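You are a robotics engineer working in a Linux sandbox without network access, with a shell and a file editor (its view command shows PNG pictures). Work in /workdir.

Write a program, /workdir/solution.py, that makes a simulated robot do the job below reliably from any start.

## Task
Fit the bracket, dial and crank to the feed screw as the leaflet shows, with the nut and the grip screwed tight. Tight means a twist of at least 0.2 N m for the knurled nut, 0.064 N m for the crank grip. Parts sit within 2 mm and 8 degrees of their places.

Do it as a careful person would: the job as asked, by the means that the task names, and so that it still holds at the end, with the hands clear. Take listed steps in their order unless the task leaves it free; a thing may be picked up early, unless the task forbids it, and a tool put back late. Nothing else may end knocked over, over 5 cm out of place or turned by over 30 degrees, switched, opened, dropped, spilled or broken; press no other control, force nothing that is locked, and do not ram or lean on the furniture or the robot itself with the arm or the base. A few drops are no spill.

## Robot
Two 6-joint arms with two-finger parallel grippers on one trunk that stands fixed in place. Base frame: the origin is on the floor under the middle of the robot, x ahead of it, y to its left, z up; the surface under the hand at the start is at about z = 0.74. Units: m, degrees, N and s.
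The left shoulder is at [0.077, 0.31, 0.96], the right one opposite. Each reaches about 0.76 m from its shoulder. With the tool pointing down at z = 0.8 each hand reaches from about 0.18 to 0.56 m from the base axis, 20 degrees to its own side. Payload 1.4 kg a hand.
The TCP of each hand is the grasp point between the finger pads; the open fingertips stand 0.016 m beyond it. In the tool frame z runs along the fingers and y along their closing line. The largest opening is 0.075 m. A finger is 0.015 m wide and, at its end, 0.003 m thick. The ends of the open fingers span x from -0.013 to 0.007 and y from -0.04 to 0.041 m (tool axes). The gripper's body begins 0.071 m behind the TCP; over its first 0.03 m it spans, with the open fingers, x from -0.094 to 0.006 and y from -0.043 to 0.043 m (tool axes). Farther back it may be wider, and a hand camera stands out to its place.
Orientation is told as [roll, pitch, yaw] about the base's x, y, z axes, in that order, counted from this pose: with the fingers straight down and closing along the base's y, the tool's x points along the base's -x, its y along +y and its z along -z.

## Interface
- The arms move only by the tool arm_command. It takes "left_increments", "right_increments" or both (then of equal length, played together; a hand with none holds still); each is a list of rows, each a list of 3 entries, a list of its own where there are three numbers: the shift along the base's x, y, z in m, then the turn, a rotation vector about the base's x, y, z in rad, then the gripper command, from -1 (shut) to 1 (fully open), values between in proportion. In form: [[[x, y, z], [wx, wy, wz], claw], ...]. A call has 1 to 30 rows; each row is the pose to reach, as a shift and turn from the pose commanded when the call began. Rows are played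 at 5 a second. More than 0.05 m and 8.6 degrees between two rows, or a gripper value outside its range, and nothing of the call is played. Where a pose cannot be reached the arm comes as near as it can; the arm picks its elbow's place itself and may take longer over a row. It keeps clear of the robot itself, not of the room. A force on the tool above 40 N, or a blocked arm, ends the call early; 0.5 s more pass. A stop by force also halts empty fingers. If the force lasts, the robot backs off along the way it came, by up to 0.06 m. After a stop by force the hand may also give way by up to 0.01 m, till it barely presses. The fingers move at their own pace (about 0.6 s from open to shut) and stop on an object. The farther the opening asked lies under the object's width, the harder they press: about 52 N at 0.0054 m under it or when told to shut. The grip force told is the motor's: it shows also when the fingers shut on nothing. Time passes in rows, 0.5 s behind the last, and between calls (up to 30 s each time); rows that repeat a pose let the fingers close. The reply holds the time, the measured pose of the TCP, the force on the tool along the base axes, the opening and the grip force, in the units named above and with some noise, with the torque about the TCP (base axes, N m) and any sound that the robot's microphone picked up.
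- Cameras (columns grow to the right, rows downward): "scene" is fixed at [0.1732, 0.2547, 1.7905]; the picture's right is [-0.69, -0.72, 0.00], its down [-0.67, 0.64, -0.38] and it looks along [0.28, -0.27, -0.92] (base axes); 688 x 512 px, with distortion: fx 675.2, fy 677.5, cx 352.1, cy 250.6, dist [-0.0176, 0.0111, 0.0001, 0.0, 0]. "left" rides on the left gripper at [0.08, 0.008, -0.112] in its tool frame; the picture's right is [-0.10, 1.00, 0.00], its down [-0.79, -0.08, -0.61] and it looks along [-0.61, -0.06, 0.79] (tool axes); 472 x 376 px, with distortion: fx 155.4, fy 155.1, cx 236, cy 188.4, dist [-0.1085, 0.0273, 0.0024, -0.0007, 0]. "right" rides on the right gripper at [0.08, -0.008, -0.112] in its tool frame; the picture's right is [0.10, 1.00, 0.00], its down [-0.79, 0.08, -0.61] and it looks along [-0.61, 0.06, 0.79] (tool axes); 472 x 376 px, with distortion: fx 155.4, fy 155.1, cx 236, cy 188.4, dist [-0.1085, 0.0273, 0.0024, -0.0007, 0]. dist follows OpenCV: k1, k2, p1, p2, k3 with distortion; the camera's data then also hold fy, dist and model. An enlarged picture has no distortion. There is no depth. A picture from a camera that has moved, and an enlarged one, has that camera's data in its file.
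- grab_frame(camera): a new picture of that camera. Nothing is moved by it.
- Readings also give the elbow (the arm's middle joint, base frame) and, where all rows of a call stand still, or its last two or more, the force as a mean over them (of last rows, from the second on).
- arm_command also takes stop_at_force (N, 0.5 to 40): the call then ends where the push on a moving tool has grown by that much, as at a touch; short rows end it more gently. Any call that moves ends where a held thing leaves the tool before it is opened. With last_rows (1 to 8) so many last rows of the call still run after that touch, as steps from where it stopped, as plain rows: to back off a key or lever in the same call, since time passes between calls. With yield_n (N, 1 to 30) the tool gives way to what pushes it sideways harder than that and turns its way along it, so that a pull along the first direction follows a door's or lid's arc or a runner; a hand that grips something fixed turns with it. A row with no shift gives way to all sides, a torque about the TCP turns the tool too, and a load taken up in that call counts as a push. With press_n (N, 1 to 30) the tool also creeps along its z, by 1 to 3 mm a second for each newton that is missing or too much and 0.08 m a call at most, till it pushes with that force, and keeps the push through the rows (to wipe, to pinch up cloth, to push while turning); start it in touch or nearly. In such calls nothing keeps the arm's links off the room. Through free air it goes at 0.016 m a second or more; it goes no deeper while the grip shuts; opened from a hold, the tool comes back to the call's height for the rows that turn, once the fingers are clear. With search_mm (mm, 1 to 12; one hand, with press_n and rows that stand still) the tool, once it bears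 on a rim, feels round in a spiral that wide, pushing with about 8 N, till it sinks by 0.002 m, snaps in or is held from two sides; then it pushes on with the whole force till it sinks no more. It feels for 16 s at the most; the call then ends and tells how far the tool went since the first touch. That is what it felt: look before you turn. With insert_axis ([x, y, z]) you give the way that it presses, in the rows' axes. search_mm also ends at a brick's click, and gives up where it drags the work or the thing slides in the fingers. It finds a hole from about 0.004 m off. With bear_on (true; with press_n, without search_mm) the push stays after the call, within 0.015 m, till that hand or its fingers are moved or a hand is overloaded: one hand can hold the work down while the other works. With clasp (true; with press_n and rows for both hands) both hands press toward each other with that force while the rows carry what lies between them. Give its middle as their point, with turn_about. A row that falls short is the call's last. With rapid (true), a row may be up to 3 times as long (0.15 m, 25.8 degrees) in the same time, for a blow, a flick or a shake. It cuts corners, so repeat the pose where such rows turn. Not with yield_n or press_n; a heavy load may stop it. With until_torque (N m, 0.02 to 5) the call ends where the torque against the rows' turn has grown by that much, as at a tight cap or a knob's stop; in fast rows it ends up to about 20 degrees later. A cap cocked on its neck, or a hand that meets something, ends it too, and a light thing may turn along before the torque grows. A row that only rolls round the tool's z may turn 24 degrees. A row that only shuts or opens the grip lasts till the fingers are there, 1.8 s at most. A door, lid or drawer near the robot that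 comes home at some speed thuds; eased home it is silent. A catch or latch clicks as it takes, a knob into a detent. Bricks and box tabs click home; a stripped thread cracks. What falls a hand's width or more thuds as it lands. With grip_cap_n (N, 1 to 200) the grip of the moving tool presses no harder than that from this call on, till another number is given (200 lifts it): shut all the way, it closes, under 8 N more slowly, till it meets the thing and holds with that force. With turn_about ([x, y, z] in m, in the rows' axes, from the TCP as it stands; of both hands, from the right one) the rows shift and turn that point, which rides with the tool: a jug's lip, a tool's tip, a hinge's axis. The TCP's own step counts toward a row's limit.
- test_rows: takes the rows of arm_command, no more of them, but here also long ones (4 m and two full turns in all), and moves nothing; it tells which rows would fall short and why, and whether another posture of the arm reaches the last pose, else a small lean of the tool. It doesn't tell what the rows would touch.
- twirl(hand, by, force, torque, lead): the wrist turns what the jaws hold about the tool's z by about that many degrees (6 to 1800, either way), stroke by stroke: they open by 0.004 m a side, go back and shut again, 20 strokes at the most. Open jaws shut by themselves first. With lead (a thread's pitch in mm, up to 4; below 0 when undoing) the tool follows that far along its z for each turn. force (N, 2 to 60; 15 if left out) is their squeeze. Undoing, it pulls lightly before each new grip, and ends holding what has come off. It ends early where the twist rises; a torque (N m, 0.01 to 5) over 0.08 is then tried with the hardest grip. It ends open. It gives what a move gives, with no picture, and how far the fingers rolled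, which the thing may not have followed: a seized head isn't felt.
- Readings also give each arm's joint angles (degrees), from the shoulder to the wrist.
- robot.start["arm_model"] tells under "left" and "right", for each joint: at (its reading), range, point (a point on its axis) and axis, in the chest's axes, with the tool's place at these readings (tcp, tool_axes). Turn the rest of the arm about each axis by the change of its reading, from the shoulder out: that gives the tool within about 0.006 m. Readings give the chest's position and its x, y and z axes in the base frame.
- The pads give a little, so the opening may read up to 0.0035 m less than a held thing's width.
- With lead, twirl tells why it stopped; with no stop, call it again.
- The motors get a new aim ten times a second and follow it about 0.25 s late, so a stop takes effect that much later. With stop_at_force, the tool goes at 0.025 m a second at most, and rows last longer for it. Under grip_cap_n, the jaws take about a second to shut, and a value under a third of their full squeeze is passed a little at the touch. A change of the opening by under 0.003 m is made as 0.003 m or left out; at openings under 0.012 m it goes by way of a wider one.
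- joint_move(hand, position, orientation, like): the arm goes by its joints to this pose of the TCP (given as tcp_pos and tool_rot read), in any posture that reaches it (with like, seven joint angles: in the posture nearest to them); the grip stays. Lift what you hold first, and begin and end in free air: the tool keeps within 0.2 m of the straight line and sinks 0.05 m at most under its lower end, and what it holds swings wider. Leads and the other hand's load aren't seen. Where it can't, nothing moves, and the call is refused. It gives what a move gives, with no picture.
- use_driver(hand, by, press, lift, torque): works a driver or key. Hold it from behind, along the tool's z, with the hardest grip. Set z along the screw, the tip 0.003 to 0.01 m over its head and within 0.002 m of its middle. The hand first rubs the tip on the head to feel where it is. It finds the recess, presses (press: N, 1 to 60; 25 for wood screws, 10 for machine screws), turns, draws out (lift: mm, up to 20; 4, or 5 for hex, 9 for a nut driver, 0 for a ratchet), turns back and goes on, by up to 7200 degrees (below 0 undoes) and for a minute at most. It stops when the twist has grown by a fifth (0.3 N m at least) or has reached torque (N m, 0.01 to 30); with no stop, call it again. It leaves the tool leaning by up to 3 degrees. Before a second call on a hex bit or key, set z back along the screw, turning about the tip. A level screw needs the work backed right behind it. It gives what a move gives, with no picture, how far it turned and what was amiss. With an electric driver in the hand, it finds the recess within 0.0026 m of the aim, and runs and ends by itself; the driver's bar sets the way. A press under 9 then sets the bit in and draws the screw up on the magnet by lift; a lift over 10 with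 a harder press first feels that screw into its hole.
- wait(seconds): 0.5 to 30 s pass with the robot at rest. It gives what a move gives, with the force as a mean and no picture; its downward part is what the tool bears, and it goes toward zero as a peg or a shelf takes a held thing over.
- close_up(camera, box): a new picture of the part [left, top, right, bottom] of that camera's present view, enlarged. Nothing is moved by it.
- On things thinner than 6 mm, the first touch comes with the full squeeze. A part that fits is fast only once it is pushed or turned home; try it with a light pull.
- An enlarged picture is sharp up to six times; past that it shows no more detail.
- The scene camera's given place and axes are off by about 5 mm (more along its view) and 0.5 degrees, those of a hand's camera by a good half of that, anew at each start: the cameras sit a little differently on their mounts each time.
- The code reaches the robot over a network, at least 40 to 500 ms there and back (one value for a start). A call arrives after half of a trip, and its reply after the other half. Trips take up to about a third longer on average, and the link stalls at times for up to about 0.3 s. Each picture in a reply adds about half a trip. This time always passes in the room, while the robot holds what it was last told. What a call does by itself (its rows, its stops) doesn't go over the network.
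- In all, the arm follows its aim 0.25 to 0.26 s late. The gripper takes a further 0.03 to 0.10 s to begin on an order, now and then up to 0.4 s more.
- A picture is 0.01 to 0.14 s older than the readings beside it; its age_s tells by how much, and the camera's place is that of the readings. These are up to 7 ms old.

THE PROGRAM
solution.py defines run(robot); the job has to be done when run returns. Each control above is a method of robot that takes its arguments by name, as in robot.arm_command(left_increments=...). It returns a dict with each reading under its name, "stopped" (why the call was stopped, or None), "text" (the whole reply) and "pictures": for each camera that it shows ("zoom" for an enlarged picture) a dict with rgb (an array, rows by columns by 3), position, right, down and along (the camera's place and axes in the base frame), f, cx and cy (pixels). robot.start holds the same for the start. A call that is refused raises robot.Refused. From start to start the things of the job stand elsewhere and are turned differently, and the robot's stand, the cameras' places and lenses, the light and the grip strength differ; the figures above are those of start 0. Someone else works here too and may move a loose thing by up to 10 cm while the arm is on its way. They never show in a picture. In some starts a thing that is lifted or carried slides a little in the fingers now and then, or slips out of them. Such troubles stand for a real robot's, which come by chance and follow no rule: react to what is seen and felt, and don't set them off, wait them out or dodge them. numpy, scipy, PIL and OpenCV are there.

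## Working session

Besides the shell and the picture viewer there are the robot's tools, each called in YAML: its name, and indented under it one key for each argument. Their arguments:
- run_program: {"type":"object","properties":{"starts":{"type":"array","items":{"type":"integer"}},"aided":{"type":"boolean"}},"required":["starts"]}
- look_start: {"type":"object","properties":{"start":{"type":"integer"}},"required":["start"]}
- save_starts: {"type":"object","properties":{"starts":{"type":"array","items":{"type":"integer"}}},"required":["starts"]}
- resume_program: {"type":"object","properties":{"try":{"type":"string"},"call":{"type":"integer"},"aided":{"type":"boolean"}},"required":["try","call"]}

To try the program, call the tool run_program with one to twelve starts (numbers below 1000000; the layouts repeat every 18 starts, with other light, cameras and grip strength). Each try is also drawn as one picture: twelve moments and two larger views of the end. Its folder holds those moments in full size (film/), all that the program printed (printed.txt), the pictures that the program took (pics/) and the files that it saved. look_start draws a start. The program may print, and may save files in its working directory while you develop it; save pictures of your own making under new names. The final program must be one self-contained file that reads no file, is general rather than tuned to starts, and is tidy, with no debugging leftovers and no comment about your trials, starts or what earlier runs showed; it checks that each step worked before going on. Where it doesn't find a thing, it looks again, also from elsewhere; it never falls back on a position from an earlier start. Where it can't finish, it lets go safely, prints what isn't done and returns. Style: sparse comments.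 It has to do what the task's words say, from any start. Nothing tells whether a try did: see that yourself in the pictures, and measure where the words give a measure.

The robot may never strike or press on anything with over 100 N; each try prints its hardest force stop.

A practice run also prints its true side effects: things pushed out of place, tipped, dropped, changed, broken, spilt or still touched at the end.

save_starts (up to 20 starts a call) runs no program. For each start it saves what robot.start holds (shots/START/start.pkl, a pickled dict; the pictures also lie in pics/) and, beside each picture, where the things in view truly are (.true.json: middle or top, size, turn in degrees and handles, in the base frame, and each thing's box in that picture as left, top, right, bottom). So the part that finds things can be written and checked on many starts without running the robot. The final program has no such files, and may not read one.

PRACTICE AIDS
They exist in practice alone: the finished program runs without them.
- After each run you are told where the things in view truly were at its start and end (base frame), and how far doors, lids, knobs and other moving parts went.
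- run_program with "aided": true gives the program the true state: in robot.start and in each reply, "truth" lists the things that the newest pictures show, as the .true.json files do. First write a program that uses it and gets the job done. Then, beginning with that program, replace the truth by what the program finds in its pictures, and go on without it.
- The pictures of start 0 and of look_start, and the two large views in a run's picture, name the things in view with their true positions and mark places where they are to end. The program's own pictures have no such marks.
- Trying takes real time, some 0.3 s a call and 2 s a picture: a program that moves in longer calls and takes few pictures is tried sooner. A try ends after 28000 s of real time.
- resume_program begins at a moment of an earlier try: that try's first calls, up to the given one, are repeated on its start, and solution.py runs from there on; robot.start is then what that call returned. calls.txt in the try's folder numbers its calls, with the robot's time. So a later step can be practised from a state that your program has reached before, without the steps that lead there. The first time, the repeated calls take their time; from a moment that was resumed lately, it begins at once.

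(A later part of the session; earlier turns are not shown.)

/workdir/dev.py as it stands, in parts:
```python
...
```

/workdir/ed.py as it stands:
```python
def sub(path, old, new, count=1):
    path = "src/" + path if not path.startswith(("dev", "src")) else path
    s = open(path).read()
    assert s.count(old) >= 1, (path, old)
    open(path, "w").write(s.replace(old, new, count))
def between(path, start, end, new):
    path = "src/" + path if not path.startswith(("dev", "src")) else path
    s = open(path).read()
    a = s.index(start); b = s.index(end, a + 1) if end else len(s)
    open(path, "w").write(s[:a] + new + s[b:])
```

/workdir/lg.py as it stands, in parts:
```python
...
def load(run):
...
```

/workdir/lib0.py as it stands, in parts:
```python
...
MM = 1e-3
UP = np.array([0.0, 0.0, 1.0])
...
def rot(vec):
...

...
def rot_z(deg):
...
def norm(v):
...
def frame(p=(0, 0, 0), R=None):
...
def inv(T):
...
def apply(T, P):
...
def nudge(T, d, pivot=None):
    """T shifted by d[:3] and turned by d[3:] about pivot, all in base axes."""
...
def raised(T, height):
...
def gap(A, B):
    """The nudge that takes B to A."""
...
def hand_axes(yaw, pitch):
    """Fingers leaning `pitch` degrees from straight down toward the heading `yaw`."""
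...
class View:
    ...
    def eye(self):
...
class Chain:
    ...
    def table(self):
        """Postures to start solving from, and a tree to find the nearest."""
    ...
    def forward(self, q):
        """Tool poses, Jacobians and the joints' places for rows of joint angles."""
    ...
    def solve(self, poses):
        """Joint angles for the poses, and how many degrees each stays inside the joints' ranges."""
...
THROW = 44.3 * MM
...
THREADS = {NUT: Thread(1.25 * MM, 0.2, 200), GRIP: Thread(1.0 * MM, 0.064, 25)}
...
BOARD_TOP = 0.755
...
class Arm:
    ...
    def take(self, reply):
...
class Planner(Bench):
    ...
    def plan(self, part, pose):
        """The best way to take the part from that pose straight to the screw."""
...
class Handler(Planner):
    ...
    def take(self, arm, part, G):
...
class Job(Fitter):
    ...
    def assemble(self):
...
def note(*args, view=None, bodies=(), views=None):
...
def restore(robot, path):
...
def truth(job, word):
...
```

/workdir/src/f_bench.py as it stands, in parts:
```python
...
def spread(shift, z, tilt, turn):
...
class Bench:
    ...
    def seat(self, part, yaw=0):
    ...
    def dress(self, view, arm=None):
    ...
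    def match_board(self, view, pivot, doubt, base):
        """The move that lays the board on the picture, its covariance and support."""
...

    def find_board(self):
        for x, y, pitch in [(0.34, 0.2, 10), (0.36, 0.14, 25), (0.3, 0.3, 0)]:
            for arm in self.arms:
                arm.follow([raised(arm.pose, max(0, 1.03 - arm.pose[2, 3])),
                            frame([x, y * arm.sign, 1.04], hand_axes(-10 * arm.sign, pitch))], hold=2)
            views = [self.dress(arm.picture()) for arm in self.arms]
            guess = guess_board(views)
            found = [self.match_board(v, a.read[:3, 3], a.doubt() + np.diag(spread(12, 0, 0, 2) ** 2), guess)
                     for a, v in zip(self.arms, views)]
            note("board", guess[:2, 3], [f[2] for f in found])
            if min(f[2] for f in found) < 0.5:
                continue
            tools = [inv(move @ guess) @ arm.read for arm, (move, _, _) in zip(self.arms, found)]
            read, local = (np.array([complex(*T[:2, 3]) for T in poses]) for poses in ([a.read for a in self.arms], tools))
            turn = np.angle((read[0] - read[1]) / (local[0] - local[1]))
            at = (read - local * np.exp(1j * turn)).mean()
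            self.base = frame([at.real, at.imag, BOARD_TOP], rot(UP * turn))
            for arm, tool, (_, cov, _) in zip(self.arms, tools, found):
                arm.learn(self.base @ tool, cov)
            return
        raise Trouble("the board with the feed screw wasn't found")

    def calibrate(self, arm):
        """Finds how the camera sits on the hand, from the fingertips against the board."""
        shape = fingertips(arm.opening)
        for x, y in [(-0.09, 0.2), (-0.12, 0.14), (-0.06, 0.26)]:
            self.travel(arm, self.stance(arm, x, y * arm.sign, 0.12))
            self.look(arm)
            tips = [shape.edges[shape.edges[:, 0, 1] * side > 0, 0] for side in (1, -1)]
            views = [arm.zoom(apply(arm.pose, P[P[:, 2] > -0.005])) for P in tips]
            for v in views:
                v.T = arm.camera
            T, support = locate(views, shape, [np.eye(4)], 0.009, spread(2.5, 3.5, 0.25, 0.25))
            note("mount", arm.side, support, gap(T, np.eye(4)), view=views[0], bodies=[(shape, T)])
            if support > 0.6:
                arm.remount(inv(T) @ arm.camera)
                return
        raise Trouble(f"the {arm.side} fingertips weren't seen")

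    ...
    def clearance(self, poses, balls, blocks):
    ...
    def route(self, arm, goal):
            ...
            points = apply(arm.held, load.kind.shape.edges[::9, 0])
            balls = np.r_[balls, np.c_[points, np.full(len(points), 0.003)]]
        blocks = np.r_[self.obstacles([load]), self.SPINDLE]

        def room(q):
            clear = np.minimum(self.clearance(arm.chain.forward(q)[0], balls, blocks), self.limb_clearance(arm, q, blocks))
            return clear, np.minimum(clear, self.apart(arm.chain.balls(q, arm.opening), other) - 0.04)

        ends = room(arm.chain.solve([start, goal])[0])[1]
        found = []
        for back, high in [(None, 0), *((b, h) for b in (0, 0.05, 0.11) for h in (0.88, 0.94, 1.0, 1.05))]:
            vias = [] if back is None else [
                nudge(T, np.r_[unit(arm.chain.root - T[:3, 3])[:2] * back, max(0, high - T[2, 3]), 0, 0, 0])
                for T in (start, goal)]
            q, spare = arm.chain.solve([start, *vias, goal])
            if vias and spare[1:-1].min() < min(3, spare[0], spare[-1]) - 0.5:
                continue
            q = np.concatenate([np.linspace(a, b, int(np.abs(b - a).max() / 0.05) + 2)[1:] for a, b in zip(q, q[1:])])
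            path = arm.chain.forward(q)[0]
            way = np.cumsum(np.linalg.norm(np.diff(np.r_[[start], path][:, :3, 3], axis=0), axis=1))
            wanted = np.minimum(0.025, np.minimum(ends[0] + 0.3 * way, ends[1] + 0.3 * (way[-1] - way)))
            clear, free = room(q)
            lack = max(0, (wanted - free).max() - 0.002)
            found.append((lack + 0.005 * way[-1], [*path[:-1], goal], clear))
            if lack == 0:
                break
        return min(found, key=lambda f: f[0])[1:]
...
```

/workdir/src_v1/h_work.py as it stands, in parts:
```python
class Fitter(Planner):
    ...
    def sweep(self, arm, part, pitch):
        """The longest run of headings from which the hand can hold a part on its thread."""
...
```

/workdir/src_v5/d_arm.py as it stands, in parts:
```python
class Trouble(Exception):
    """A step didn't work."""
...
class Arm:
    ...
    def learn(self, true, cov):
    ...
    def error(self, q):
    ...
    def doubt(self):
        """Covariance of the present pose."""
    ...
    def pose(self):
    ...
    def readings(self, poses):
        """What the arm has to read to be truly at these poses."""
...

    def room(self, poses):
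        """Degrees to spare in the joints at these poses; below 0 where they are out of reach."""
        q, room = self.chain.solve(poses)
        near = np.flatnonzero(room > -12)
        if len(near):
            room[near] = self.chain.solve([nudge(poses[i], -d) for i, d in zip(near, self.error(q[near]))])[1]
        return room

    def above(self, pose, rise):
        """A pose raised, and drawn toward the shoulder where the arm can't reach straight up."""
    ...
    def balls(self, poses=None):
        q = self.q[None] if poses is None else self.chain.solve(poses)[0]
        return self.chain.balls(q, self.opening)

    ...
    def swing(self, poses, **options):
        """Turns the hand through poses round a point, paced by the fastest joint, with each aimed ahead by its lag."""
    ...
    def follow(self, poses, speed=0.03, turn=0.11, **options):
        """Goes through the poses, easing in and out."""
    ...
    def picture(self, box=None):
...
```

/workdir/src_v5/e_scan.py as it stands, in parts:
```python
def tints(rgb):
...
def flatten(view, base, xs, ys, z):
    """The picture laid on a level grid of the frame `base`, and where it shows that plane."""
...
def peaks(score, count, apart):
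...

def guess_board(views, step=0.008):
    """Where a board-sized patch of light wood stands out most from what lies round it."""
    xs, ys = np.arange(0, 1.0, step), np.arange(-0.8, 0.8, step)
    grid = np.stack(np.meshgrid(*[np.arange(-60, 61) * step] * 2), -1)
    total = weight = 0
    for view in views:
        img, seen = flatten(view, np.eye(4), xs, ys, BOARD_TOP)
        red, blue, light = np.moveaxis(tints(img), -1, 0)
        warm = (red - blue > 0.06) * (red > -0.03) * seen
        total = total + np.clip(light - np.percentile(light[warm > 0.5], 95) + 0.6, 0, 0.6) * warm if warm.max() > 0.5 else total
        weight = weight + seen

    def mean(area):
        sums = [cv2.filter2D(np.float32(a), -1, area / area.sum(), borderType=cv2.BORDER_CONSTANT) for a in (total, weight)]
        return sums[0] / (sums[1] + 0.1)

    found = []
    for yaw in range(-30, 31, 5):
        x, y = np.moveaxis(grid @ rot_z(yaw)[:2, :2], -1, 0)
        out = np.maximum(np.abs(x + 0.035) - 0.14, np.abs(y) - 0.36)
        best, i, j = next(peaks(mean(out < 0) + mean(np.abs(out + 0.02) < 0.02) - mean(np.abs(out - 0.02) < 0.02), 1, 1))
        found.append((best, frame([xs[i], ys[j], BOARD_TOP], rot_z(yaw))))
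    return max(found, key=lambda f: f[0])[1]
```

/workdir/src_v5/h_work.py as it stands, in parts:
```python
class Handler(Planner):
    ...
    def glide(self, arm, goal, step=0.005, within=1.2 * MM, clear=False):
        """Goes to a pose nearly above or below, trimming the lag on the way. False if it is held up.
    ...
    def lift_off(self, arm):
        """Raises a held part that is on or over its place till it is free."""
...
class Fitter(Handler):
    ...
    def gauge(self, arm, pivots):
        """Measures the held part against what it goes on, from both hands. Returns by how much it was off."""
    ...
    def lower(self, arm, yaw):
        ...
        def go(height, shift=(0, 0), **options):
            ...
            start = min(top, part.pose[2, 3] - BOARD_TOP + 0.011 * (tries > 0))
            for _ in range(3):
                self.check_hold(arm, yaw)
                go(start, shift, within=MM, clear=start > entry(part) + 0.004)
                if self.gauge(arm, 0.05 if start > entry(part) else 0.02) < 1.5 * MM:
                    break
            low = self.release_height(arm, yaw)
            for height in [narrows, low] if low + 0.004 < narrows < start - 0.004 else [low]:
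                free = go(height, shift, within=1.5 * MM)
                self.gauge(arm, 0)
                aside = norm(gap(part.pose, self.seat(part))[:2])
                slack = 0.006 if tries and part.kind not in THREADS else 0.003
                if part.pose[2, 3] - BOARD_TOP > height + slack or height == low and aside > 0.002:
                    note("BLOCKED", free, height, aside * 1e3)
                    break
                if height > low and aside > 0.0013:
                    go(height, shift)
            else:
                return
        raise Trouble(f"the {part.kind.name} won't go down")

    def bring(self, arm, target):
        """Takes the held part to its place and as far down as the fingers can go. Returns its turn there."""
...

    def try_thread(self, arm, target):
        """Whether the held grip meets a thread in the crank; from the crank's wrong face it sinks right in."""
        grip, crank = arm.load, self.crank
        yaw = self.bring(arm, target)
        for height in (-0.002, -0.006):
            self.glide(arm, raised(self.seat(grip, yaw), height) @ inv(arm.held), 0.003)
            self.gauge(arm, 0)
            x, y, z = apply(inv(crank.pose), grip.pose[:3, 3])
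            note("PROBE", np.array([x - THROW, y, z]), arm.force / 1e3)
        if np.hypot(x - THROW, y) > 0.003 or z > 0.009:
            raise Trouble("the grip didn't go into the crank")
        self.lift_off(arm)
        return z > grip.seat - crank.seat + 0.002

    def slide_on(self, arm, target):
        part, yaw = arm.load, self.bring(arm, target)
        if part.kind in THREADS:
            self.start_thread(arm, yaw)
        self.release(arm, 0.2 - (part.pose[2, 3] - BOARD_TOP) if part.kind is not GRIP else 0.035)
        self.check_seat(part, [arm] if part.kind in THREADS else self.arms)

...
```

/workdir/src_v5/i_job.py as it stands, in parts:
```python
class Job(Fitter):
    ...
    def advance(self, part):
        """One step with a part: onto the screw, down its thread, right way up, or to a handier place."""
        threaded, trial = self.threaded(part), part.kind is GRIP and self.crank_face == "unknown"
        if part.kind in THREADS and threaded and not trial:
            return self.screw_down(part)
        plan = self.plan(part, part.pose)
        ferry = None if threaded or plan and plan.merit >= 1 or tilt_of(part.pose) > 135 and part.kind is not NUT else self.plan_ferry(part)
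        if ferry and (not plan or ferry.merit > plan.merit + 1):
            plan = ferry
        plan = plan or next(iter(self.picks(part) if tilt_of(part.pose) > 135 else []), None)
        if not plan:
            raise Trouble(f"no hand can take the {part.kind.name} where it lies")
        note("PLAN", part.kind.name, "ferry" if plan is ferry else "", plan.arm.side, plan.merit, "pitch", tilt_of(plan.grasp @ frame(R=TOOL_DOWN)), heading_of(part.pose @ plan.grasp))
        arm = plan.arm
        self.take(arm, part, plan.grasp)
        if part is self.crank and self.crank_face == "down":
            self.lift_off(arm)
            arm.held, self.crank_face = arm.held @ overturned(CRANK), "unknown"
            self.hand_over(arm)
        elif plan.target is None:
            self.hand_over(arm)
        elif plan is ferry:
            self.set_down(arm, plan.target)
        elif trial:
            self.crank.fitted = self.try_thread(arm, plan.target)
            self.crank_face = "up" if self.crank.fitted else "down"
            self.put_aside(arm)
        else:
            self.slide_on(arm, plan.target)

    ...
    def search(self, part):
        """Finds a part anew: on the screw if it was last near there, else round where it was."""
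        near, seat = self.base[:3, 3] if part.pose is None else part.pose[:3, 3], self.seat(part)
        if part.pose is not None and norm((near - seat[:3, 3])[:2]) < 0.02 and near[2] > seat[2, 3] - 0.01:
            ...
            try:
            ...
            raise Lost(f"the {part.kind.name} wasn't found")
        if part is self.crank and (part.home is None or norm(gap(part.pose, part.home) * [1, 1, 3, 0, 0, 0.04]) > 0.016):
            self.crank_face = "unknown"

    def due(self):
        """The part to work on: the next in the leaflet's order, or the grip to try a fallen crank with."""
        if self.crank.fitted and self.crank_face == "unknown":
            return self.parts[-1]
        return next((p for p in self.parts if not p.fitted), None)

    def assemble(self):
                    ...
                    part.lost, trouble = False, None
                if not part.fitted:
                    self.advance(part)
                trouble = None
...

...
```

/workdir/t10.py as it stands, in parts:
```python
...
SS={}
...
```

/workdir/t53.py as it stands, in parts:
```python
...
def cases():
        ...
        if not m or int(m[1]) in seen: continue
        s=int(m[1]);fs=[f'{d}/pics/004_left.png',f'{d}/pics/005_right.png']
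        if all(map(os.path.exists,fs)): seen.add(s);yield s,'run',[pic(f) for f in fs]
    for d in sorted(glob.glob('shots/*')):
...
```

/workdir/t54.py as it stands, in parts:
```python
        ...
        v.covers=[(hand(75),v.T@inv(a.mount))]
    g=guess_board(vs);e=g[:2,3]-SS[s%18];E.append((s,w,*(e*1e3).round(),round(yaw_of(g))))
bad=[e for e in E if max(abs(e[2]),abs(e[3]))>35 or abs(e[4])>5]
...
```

```bash
cd /workdir && python - <<'E'
from ed import *
sub('src/h_work.py','''                slack = 0.006 if tries and part.kind not in THREADS else 0.003
                if part.pose[2, 3] - BOARD_TOP > height + slack or height == low and aside > 0.002:
                    note("BLOCKED", free, height, aside * 1e3)''','''                foot = part.pose[2, 3] - BOARD_TOP
                slack = 0.02 if foot < 0.146 else 0.003     # on the plain shaft it slides the last bit by itself
                if foot > height + slack or height == low and aside > 0.002:
                    note("BLOCKED", foot, height, aside * 1e3)''')
sub('src/h_work.py','free = go(height, shift, within=1.5 * MM)','go(height, shift, within=1.5 * MM)')
between('src/h_work.py','    def try_thread','    def slide_on','''    def try_thread(self, arm):
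        """Whether the held grip meets a thread in the crank; from the crank's wrong face it sinks right in."""
        grip, crank = arm.load, self.crank
        yaws = self.sweep(arm, grip, inv(arm.held))
        if len(yaws) < 8:
            raise Trouble("the grip can't be turned in this hold")
        yaw = self.bring(arm, self.seat(grip, yaws[-3]))
        self.glide(arm, raised(self.seat(grip, yaw), -0.004) @ inv(arm.held), 0.003)
        self.gauge(arm, 0)
        x, y, z = apply(inv(crank.pose), grip.pose[:3, 3])
        note("PROBE", np.array([x - THROW, y, z]), arm.force / 1e3)
        arm.swing([raised(self.seat(grip, yaw + s * (yaws[0] - yaw)), (4 + 4 * s) * MM) @ inv(arm.held)
                   for s in np.linspace(0, 1, 20)], hold=1)
        truth(self, "grip")
        self.lift_off(arm)
        truth(self, "crank arm")
        if np.hypot(x - THROW, y) > 0.003 or z > 0.009:
            raise Trouble("the grip didn't go into the crank")
        return z > grip.seat - crank.seat + 0.002

''')
sub('src/i_job.py','''            self.crank.fitted = self.try_thread(arm, plan.target)
            self.crank_face = "up" if self.crank.fitted else "down"
''','''            self.crank_face = "up" if self.try_thread(arm) else "down"
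            self.crank.fitted, self.crank.lost = False, True
''')
sub('src/i_job.py','''        if part is self.crank and (part.home is None or norm(gap(part.pose, part.home) * [1, 1, 3, 0, 0, 0.04]) > 0.016):''','''        if part is self.crank and part.home is not None and norm(gap(part.pose, part.home) * [1, 1, 3, 0, 0, 0.04]) > 0.016:''')
sub('src/i_job.py','''        if self.crank.fitted and self.crank_face == "unknown":
            return self.parts[-1]
        return next((p for p in self.parts if not p.fitted), None)''','''        if self.crank.fitted and self.crank_face == "unknown":
            return self.parts[-1]
        self.crank.fitted &= self.crank_face != "down"
        return next((p for p in self.parts if not p.fitted), None)''')
sub('src/i_job.py','''        self.crank.fitted &= self.crank_face != "down"
''','')
sub('src/i_job.py','''                if not part.fitted:
                    self.advance(part)''','''                if part is self.crank and self.crank_face == "down":
                    part.fitted = False
                if not part.fitted:
                    self.advance(part)''')
# route in reading space
sub('src/d_arm.py','''    def room(self, poses):''','''    def poses(self, q):
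        """Where the hand truly is at these joint angles."""
        return np.array([nudge(T, d) for T, d in zip(self.chain.forward(q)[0], self.error(q))])

    def room(self, poses):''')
sub('src/f_bench.py','self.clearance(arm.chain.forward(q)[0], balls, blocks), self','self.clearance(arm.poses(q), balls, blocks), self')
sub('src/f_bench.py','ends = room(arm.chain.solve([start, goal])[0])[1]','ends = room(arm.chain.solve(arm.readings([start, goal]))[0])[1]')
sub('src/f_bench.py','q, spare = arm.chain.solve([start, *vias, goal])','q, spare = arm.chain.solve(arm.readings([start, *vias, goal]))')
sub('src/f_bench.py','path = arm.chain.forward(q)[0]','path = arm.poses(q)')
sub('src/d_arm.py','''        q = self.q[None] if poses is None else self.chain.solve(poses)[0]''','''        q = self.q[None] if poses is None else self.chain.solve(self.readings(poses))[0]''')
# board
between('src/e_scan.py','def guess_board',None,'''def guess_board(views, step=0.008):
    """The places within reach where a board-sized patch of light wood stands out most from the darker table."""
    xs, ys = np.arange(0, 1.0, step), np.arange(-0.9, 0.9, step)
    total = weight = 0
    for view in views:
        img, seen = flatten(view, np.eye(4), xs, ys, BOARD_TOP)
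        red, blue, light = np.moveaxis(tints(img), -1, 0)
        wood = (red > -0.03) & (blue < -0.05) & ((red - blue > 0.25) | (img[..., 0] > 250)) & (seen > 0.5)
        if wood.any():
            total = total + np.clip(light - np.percentile(light[wood], 95) + 0.6, 0, 0.6) * wood
            weight = weight + seen

    def mean(area):
        sums = [cv2.filter2D(np.float32(a), -1, area / area.sum(), borderType=cv2.BORDER_CONSTANT) for a in (total, weight)]
        return sums[0] / (sums[1] + 0.1)

    grid = np.stack(np.meshgrid(*[np.arange(-60, 61) * step] * 2), -1)
    yaws, scores = range(-30, 31, 5), []
    for yaw in yaws:
        x, y = np.moveaxis(grid @ rot_z(yaw)[:2, :2], -1, 0)
        out = np.maximum(np.abs(x + 0.035) - 0.14, np.abs(y) - 0.36)
        scores.append(mean(out < 0) + mean(np.abs(out + 0.02) < 0.02) - mean(np.abs(out - 0.02) < 0.02))
    near = np.hypot(xs, ys[:, None]) < 0.75
    return [frame([xs[i], ys[j], BOARD_TOP], rot_z(yaws[np.array(scores)[:, j, i].argmax()]))
            for _, i, j in peaks(np.max(scores, axis=0) * near, 3, 0.04 / step)]
''')
sub('src/e_scan.py','    total = weight = 0\n','    total = weight = np.zeros((len(ys), len(xs)))\n')
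between('src/f_bench.py','    def find_board','    def calibrate','''    def find_board(self):
        for x, y, pitch in [(0.34, 0.2, 10), (0.36, 0.14, 25), (0.3, 0.3, 5), (0.4, 0.22, 20)]:
            for arm in self.arms:
                if arm.pose[2, 3] < 1.0:
                    arm.follow([arm.above(arm.pose, 1.01 - arm.pose[2, 3])])
                arm.follow([frame([x, y * arm.sign, 1.04], hand_axes(-10 * arm.sign, pitch))], hold=2)
            views = [self.dress(arm.picture()) for arm in self.arms]
            for guess in guess_board(views):
                found = [self.match_board(v, a.read[:3, 3], a.doubt() + np.diag(spread(12, 0, 0, 2) ** 2), guess)
                         for a, v in zip(self.arms, views)]
                note("board", guess[:2, 3], [f[2] for f in found])
                if min(f[2] for f in found) > 0.5:
                    return self.set_board([inv(f[0] @ guess) @ a.read for a, f in zip(self.arms, found)], [f[1] for f in found])
        raise Trouble("the board with the feed screw wasn't found")

    def set_board(self, tools, covs):
        """Places the board where it best agrees with both hands, whose poses against it are known."""
        read, local = (np.array([complex(*T[:2, 3]) for T in poses]) for poses in ([a.read for a in self.arms], tools))
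        turn = np.angle((read[0] - read[1]) / (local[0] - local[1]))
        at = (read - local * np.exp(1j * turn)).mean()
        self.base = frame([at.real, at.imag, BOARD_TOP], rot(UP * turn))
        for arm, tool, cov in zip(self.arms, tools, covs):
            arm.learn(self.base @ tool, cov)

''')
E
sh build.sh e0.py; python - <<'E'
import re
s=open('t53.py').read()
s=s.replace("""fs=[f'{d}/pics/004_left.png',f'{d}/pics/005_right.png']
        if all(map(os.path.exists,fs))""","""fs=[f for k in('left','right') for f in sorted(glob.glob(f'{d}/pics/00[2-6]_{k}.png'))[:1]]
        if len(fs)==2 and os.path.exists(d+'/notes.txt') and ' board [' in open(d+'/notes.txt').read(600)""")
open('t53.py','w').write(s)
s=open('t54.py').read().replace('g=guess_board(vs)','g=guess_board(vs)[0]');open('t54.py','w').write(s)
E
python t54.py; python - <<'E'
import pickle,glob,numpy as np
z=[[pickle.load(open(f,'rb'))[k+'_tcp_pos'] for k in('left','right')] for f in glob.glob('/workdir/shots/*/start.pkl')]
z=np.array(z);print(z.min(0),z.max(0))
E
```

```text
88 24 bad [(219, 'run', -258, -591, 10), (2, 'shot', 38, -17, -5), (200, 'shot', 38, -17, -5), (219, 'shot', -82, -15, -5), (221, 'shot', 36, -75, 5), (236, 'shot', 38, -17, -5), (5, 'shot', 28, -67, 5)]
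[ 53.12 117.16   2.  ] [-11.67 -30.42   0.42]
[[ 0.2501  0.0703  1.0042]
 [ 0.2241 -0.5006  0.8845]] [[ 0.3248  0.4731  1.0326]
 [ 0.4003 -0.0125  1.0295]]
```

```bash
cd /workdir && python - <<'E'
from ed import *
sub('src/e_scan.py','''def guess_board(views, step=0.008):
    """The places within reach where a board-sized patch of light wood stands out most from the darker table."""''','''def guess_board(views, warmth, step=0.008):
    """The places within reach where a board-sized patch, light and at least this warm in colour, stands out most."""''')
sub('src/e_scan.py','''(red > -0.03) & (blue < -0.05) & ((red - blue > 0.25) | (img[..., 0] > 250)) & (seen > 0.5)''','''(red > -0.1) & (blue < -0.03) & (red - blue > warmth) & (seen > 0.5)''')
sub('src/e_scan.py','axis=0) * near, 3,','axis=0) * near, 2,')
sub('src/f_bench.py','for guess in guess_board(views):','for guess in guess_board(views, 0.25) + guess_board(views, 0.04):')
E
sh build.sh e0.py; python - <<'E'
s=open('t54.py').read().replace('g=guess_board(vs)[0];','gs=guess_board(vs,.25)+guess_board(vs,.04);k=[int(np.abs(g[:2,3]-SS[s%18]).max()<.035) for g in gs];K=globals().setdefault("K",[]);K.append((w,*k));g=min(gs,key=lambda g:norm(g[:2,3]-SS[s%18]));')
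open('t54.py','w').write(s+'\nimport collections;print(collections.Counter(K))')
E
python t54.py; grep -h "CHECKPOINT" runs/053_start100/notes.txt | tail -7; grep -h " board \[" runs/05[23]_*/notes.txt | cut -d' ' -f5- | tr '\n' ' '
```

```text
88 24 bad [(2, 'shot', 38, -17, -5)]
[11.73  8.46  0.  ] [-1.   -7.08  0.  ]
Counter({('shot', 1, 0, 1, 0): 37, ('run', 1, 0, 1, 0): 16, ('shot', 1, 1, 1, 1): 9, ('shot', 1, 0, 1, 1): 4, ('run', 1, 1, 1, 0): 3, ('shot', 0, 0, 1, 0): 3, ('shot', 1, 1, 1, 0): 3, ('shot', 0, 1, 0, 1): 3, ('run', 1, 1, 1, 1): 2, ('run', 0, 0, 1, 0): 2, ('run', 1, 0, 0, 1): 1, ('shot', 1, 0, 0, 1): 1, ('shot', 0, 0, 0, 0): 1, ('shot', 0, 1, 0, 0): 1, ('shot', 1, 1, 0, 0): 1, ('shot', 1, 0, 0, 0): 1})
30s CHECKPOINT p6_4 call 475 t 677.9
32s CHECKPOINT p9_1 call 503 t 723.3
43s CHECKPOINT p7_1 call 605 t 863.9
45s CHECKPOINT p8_1 call 640 t 914.2
46s CHECKPOINT p8_2 call 667 t 962.4
48s CHECKPOINT p8_3 call 704 t 1030.4
53s CHECKPOINT p9_2 call 975 t 1643.8
(0.735 0.653) (0.750 0.620) (0.673 0.661) (0.686 0.605) (0.666 0.637) (0.651 0.622) (0.726 0.657) (0.348 0.301) (0.465 0.309) (0.416 0.334) (0.601 0.678) (0.691 0.707) 
```

```bash
cd /workdir && python - <<'E'
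from ed import *
between('src/f_bench.py','            for guess in guess_board(views, 0.25)','        raise Trouble("the board with','''            best = 0.5, None, None
            for guess in guess_board(views, 0.25) + guess_board(views, 0.04):
                moves, covs, supports = zip(*(self.match_board(v, a.read[:3, 3], a.doubt() + np.diag(spread(12, 0, 0, 2) ** 2), guess)
                                              for a, v in zip(self.arms, views)))
                note("board", guess[:2, 3], supports)
                if min(supports) > best[0]:
                    best = min(supports), [inv(move @ guess) @ a.read for a, move in zip(self.arms, moves)], covs
                if best[0] > 0.6:
                    break
            if best[1]:
                return self.set_board(*best[1:])
''')
E
cat > rs.sh <<'E'
# usage: rs.sh run state 'python statements'
cat > e42.py <<F


def run(robot):
    job = restore(robot, "/workdir/runs/$1/state_$2.pkl")
    for a in job.arms:
        a.take(robot.start); a.command = a.read
    def until(test):
        due = job.due
        job.due = lambda: None if test() else due()
        global checkpoint
        keep = checkpoint
        def checkpoint(j, name):
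            d = j.__dict__.pop("due"); keep(j, name); j.due = d
        job.assemble()
    $3
F
sh build.sh e42.py; grep "CHECKPOINT $2 " runs/$1/notes.txt
E
sh rs.sh 053_start100 p9_1 'until(lambda: job.crank.fitted and job.crank_face == "up"); job.withdraw()'
```

```text
32s CHECKPOINT p9_1 call 503 t 723.3
```

resume_program:
  try: "053_start100"
  call: 503
  aided: true

```text
start 100: the program ran to its end; ended at 845 s after 75 calls; force stops 0; side effects: none; picture: runs/054_start100/film.png
truly, at the start (base frame, m): thrust race middle [0.465, 0.025, 0.766], turned -90.0 degrees; thrust race middle [0.465, 0.085, 0.766], turned -90.0 degrees; screw bracket middle [0.395, -0.065, 0.761], turned 95.0 degrees; dial hub middle [0.599, 0.207, 0.768], turned -16.0 degrees; graduated dial middle [0.503, 0.201, 0.764], turned 172.0 degrees; fibre washer middle [0.465, -0.195, 0.764], turned -90.0 degrees; crank arm middle [0.58, -0.249, 0.768], turned -90.0 degrees; black washer middle [0.465, -0.26, 0.764], turned -90.0 degrees; knurled nut middle [0.528, -0.477, 0.747], turned 59.0 degrees; crank grip middle [0.58, -0.355, 0.788], turned -90.0 degrees
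truly, at the end (base frame, m): thrust race middle [0.581, -0.085, 0.876], turned -101.0 degrees; screw bracket middle [0.58, -0.084, 0.866], turned 90.0 degrees; dial hub middle [0.581, -0.085, 0.894], turned -45.0 degrees; graduated dial middle [0.581, -0.085, 0.894], turned 163.0 degrees; fibre washer middle [0.581, -0.085, 0.905], turned -68.0 degrees; crank arm middle [0.579, -0.098, 0.913], turned -95.0 degrees; black washer middle [0.465, -0.26, 0.764], turned -90.0 degrees; knurled nut middle [0.528, -0.477, 0.747], turned 59.0 degrees; crank grip middle [0.58, -0.355, 0.788], turned -149.0 degrees
```

```bash
cd /workdir; N=runs/054_start100/notes.txt; grep -v "sight\|look\|glide\|boss\|YAWS\|first, seat" $N | cut -c1-130 | awk '/PROBE/{f=1} f' | head -30
```

```text
4s PROBE [1.3 1.1 6.9] [4.3 1.5 7.9]
4s    TRUE crank grip [-5.0 -46.0 193.0] foot/top [163.0 222.0] tilt 4 yaw -69.0
4s    TRUE crank arm [-1.0 -13.0 158.0] foot/top [152.0 164.0] tilt 0 yaw -96.0
4s travel right [584.4 -349.7 815.6] [36.5 9.0 9.0]
5s held 0.726 [-1.0 2.5 -4.4 -0.0 -0.2 -0.0] at [-6.9 -264.4 17.9] 1.346 #25
5s set down [2.9 0.3 0.6 0.2 -2.4 -0.1]
5s measure grip 0 (0.591 0.628) [-2.1 -269.4 5.4] 0.009 0.000 #26
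5s    TRUE crank grip [-0.0 -270.0 33.0] foot/top [4.0 62.0] tilt 0 yaw -149.0
5s CHECKPOINT p6_5 call 572 t 829.7
5s inspect crank 0.754 [-0.2 -0.1 -0.0 1.4 -0.7 -94.8] #27 #28
5s    TRUE crank arm [-1.0 -13.0 158.0] foot/top [152.0 165.0] tilt 0 yaw -95.0
5s travel left [290.0 430.0 1030.0] [84.4 84.4 140.7]
5s travel right [290.0 -430.0 1030.0] [46.2 46.2 140.6]
```

```bash
cd /workdir && sh rs.sh 044_start109 p7_0 'job.crank_face = "unknown"; job.crank.fitted = True; until(lambda: job.crank.fitted and job.crank_face == "up"); job.withdraw()'
```

```text
40s CHECKPOINT p7_0 call 536 t 785.2
```

resume_program:
  try: "044_start109"
  call: 536
  aided: true

```text
start 109: the program crashed; ended at 981 s after 123 calls; force stops 0; side effects: none; picture: runs/055_start109/film.png
truly, at the start (base frame, m): thrust race middle [0.365, 0.225, 0.766], turned -90.0 degrees; thrust race middle [0.365, 0.285, 0.766], turned -90.0 degrees; screw bracket middle [0.513, 0.219, 0.765], turned 124.0 degrees; dial hub middle [0.477, 0.41, 0.768], turned 99.0 degrees; graduated dial middle [0.399, 0.424, 0.764], turned -19.0 degrees; fibre washer middle [0.365, 0.005, 0.764], turned -90.0 degrees; crank arm middle [0.48, -0.048, 0.768], turned -90.0 degrees; black washer middle [0.365, -0.06, 0.764], turned -90.0 degrees; knurled nut middle [0.269, -0.056, 0.747], turned 57.0 degrees; crank grip middle [0.48, -0.155, 0.788], turned -90.0 degrees; feed screw middle [0.48, 0.115, 0.845], turned -90.0 degrees; feed screw board middle [0.445, 0.115, 0.758], turned -90.0 degrees
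truly, at the end (base frame, m): thrust race middle [0.481, 0.115, 0.851], turned -117.0 degrees; thrust race middle [0.48, 0.115, 0.876], turned -129.0 degrees; screw bracket middle [0.48, 0.115, 0.866], turned 90.0 degrees; dial hub middle [0.48, 0.116, 0.894], turned 40.0 degrees; graduated dial middle [0.479, 0.116, 0.894], turned -80.0 degrees; fibre washer middle [0.48, 0.116, 0.905], turned -90.0 degrees; crank arm middle [0.609, 0.036, 0.746], turned -113.0 degrees; black washer middle [0.365, -0.06, 0.764], turned -90.0 degrees; knurled nut middle [0.269, -0.056, 0.747], turned 57.0 degrees; crank grip middle [0.48, -0.155, 0.788], turned -93.0 degrees; feed screw middle [0.48, 0.115, 0.845], turned -90.0 degrees; feed screw board middle [0.445, 0.115, 0.758], turned -90.0 degrees; leaflet middle [0.726, 0.188, 0.873], turned -85.0 degrees
too many troubles
```

```bash
cd /workdir; N=$(ls -d runs/*_start109 | tail -1)/notes.txt; grep "PLAN\|PROBE\|TROUBLE\|HANDOVER\|offered\|STOPPED\|SHORT\|TEXT\|TRUE crank arm\|set down\|width\|CHECK" $N | cut -c1-150 | uniq | head -70
```

```text
1s CHECKPOINT p9_1 call 536 t 0
1s PLAN grip  right 11.9 pitch 45.0 20.0
2s width 16.3 21.5
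2s    TRUE crank arm [0.0 -13.0 158.0] foot/top [151.0 166.0] tilt 178 yaw -89.0
3s    TRUE crank arm [0.0 -13.0 158.0] foot/top [151.0 166.0] tilt 178 yaw -89.0
3s    TRUE crank arm [0.0 -13.0 158.0] foot/top [149.0 167.0] tilt 175 yaw -91.0
4s    TRUE crank arm [0.0 -13.0 158.0] foot/top [148.0 168.0] tilt 174 yaw -90.0
4s PROBE [-0.0 1.3 2.5] [3.5 4.6 4.6]
4s    TRUE crank arm [-1.0 -13.0 158.0] foot/top [151.0 166.0] tilt 178 yaw -94.0
4s set down [5.6 1.8 7.4 0.7 -2.0 0.2]
5s set down [-0.7 0.5 1.2 0.3 -0.5 -0.1]
5s CHECKPOINT p6_1 call 609 t 896.9
5s    TRUE crank arm [-1.0 -13.0 158.0] foot/top [151.0 166.0] tilt 178 yaw -93.0
5s PLAN crank  left 12.5 pitch 45.0 -93.1
6s width 21.0 22.5
14s HANDOVER 17.8 [300.0 100.0 900.0] 67.4 pitch 10.000
14s STOPPED 640 stopped in row 5 (left hand): the held thing left the tool; the commanded pose is now the measured one
14s TEXT 640 heard: thud
14s TROUBLE Lost the crank has left the fingers
14s    TRUE crank arm [129.0 -79.0 -9.0] foot/top [-15.0 -3.0] tilt 180 yaw -113.0
14s CHECKPOINT p6_2 call 640 t 949.9
14s SHORT 642 left  row 5 (row 5: joint 4 at its end (1 is at the shoulder); short by 0.009 m and 1.0 degrees)
15s TROUBLE Trouble no hand can take the crank where it lies
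15s    TRUE crank arm [129.0 -79.0 -9.0] foot/top [-15.0 -3.0] tilt 180 yaw -113.0
15s CHECKPOINT p6_3 call 648 t 966.3
15s TROUBLE Trouble no hand can take the crank where it lies
15s    TRUE crank arm [129.0 -79.0 -9.0] foot/top [-15.0 -3.0] tilt 180 yaw -113.0
15s CHECKPOINT p6_4 call 648 t 966.3
16s TROUBLE Trouble no hand can take the crank where it lies
16s    TRUE crank arm [129.0 -79.0 -9.0] foot/top [-15.0 -3.0] tilt 180 yaw -113.0
16s CHECKPOINT p6_5 call 651 t 970.2
16s TROUBLE Trouble no hand can take the crank where it lies
16s    TRUE crank arm [129.0 -79.0 -9.0] foot/top [-15.0 -3.0] tilt 180 yaw -113.0
16s CHECKPOINT p6_6 call 651 t 970.2
18s TROUBLE Trouble no hand can take the crank where it lies
18s    TRUE crank arm [129.0 -79.0 -9.0] foot/top [-15.0 -3.0] tilt 180 yaw -113.0
18s CHECKPOINT p6_7 call 653 t 970.2
18s TROUBLE Trouble no hand can take the crank where it lies
18s    TRUE crank arm [129.0 -79.0 -9.0] foot/top [-15.0 -3.0] tilt 180 yaw -113.0
18s CHECKPOINT p6_8 call 653 t 970.2
19s TROUBLE Trouble no hand can take the crank where it lies
19s    TRUE crank arm [129.0 -79.0 -9.0] foot/top [-15.0 -3.0] tilt 180 yaw -113.0
19s CHECKPOINT p6_9 call 657 t 970.2
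19s TROUBLE Trouble no hand can take the crank where it lies
19s    TRUE crank arm [129.0 -79.0 -9.0] foot/top [-15.0 -3.0] tilt 180 yaw -113.0
19s CHECKPOINT p6_10 call 657 t 970.2
20s TROUBLE Trouble no hand can take the crank where it lies
20s    TRUE crank arm [129.0 -79.0 -9.0] foot/top [-15.0 -3.0] tilt 180 yaw -113.0
```

```bash
cd /workdir && cat > t59.py <<'E'
from t10 import *
seen=set()
for f in sorted(glob.glob('shots/*/pics/000_scene.true.json')):
    s=int(f.split('/')[1])%18
    for t in json.load(open(f))['things']:
        if t['name']=='leaflet' and s not in seen:
            if not seen: print(t)
            seen.add(s);print(s,((np.array(t['centre'])-[*SS[s],.755])*1e3).round().tolist(),t['yaw'],end='; ')
print({t['name'] for t in json.load(open(f))['things']})
E
python t59.py; python mont.py m.png 2 1.0 shots/1/pics/000_scene.png $(ls runs/055_start109/film/* | tail -1)
```

```text
{'name': 'leaflet', 'centre': [0.705, -0.101, 0.873], 'size': [0.42, 0.193, 0.265], 'yaw': -89.0, 'tilt': 0, 'foot_top_z': [0.74, 1.005], 'box': [451, 136, 705, 474]}
12 [225.0, -66.0, 118.0] -89.0; 1 [246.0, 72.0, 118.0] -85.0; {'knurled nut', 'feed screw board', 'screw bracket', 'dial hub', 'fibre washer', 'feed screw', 'thrust race', 'black washer', 'crank arm', 'graduated dial', 'crank grip'}
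```

View /workdir/m.png

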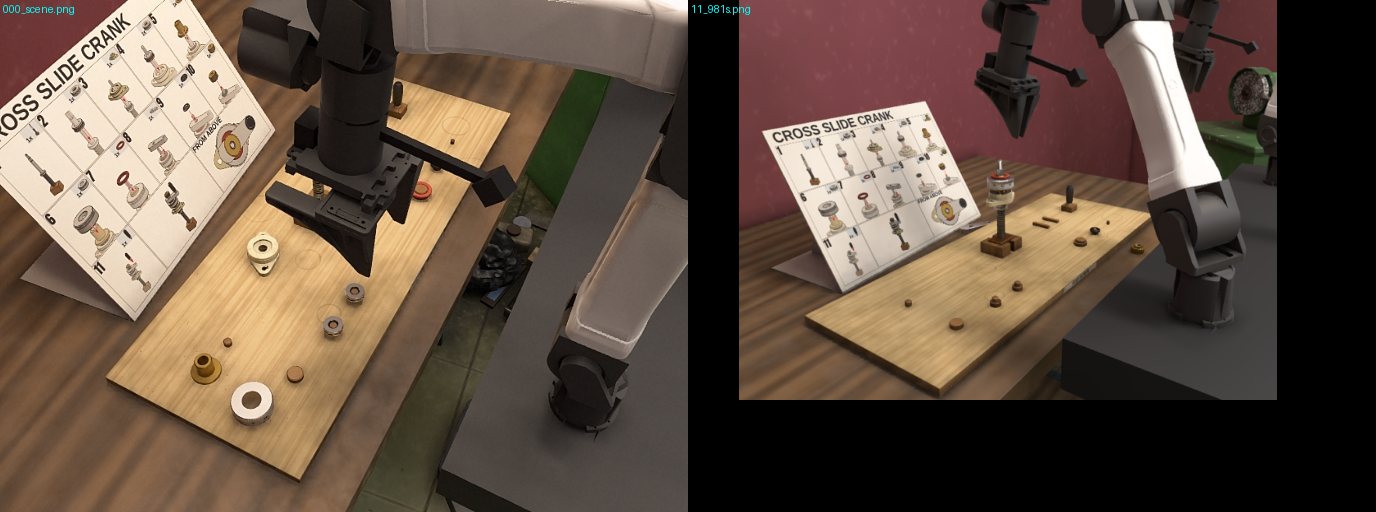

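```bash
cd /workdir && ls && wc -l src/*.py && cat build.sh rs.sh nf.sh && cat e0.py
```

```text
base.py
build.sh
clean.py
dev.py
devnote.py
dims.py
e0.py
e1.py
e10.py
e11.py
e12.py
e13.py
e14.py
e15.py
e16.py
e17.py
e18.py
e19.py
e2.py
e20.py
e21.py
e22.py
e23.py
e24.py
e25.py
e26.py
e27.py
e28.py
e29.py
e3.py
e30.py
e4.py
e40.py
e41.py
e42.py
e5.py
e6.py
e7.py
e8.py
e9.py
ed.py
err.pkl
err1.py
err2.py
final.py
fing.py
fing2.py
hand.pkl
kin.py
lg.py
lib0.py
m.png
mont.py
nf.sh
nuts.pkl
p1.py
p2.py
p3.py
pfit.py
pics
plot.py
raw.py
reach.py
rs.sh
runs
shots
show.sh
show_starts.py
solution.py
src
src_v1
src_v2
src_v3
src_v4
src_v5
start0
steer.pkl
steer2.pkl
survey.pkl
t1.py
t10.out
t10.py
t11.py
t12.py
t13.py
t14.py
t15.py
t16.py
t17.py
t18.py
t19.py
t2.py
t20.py
t21.py
t22.py
t23.py
t24.py
t25.py
t26.py
t27.py
t28.py
t29.py
t3.py
t30.py
t31.py
t32.py
t33.py
t34.py
t35.py
t36.py
t4.py
t40.py
t41.py
t42.py
t43.py
t44.py
t45.py
t46.py
t47.py
t48.py
t5.py
t50.py
t51.py
t52.py
t53.py
t54.py
t55.py
t56.py
t57.py
t58.py
t59.py
t6.py
t7.py
t8.py
t9.py
   450 src/a_geom.py
    80 src/b_kin.py
   153 src/c_parts.py
   224 src/d_arm.py
   119 src/e_scan.py
   370 src/f_bench.py
   206 src/g_plan.py
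   571 src/h_work.py
   129 src/i_job.py
  2302 total
cat src/[a-z]_*.py devnote.py > lib0.py
[ -n "$1" ] && cat lib0.py $1 > solution.py
true
# usage: rs.sh run state 'python statements'
cat > e42.py <<F


def run(robot):
    job = restore(robot, "/workdir/runs/$1/state_$2.pkl")
    for a in job.arms:
        a.take(robot.start); a.command = a.read
    def until(test):
        due = job.due
        job.due = lambda: None if test() else due()
        global checkpoint
        keep = checkpoint
        def checkpoint(j, name):
            d = j.__dict__.pop("due"); keep(j, name); j.due = d
        job.assemble()
    $3
F
sh build.sh e42.py; grep "CHECKPOINT $2 " runs/$1/notes.txt
grep "PLAN\|TROUBLE\|BLOCKED\|STOPPED\|SHORT\|TEXT\|strokes\|twists\|GAVE" runs/$1/notes.txt | cut -c1-${2:-150}
```

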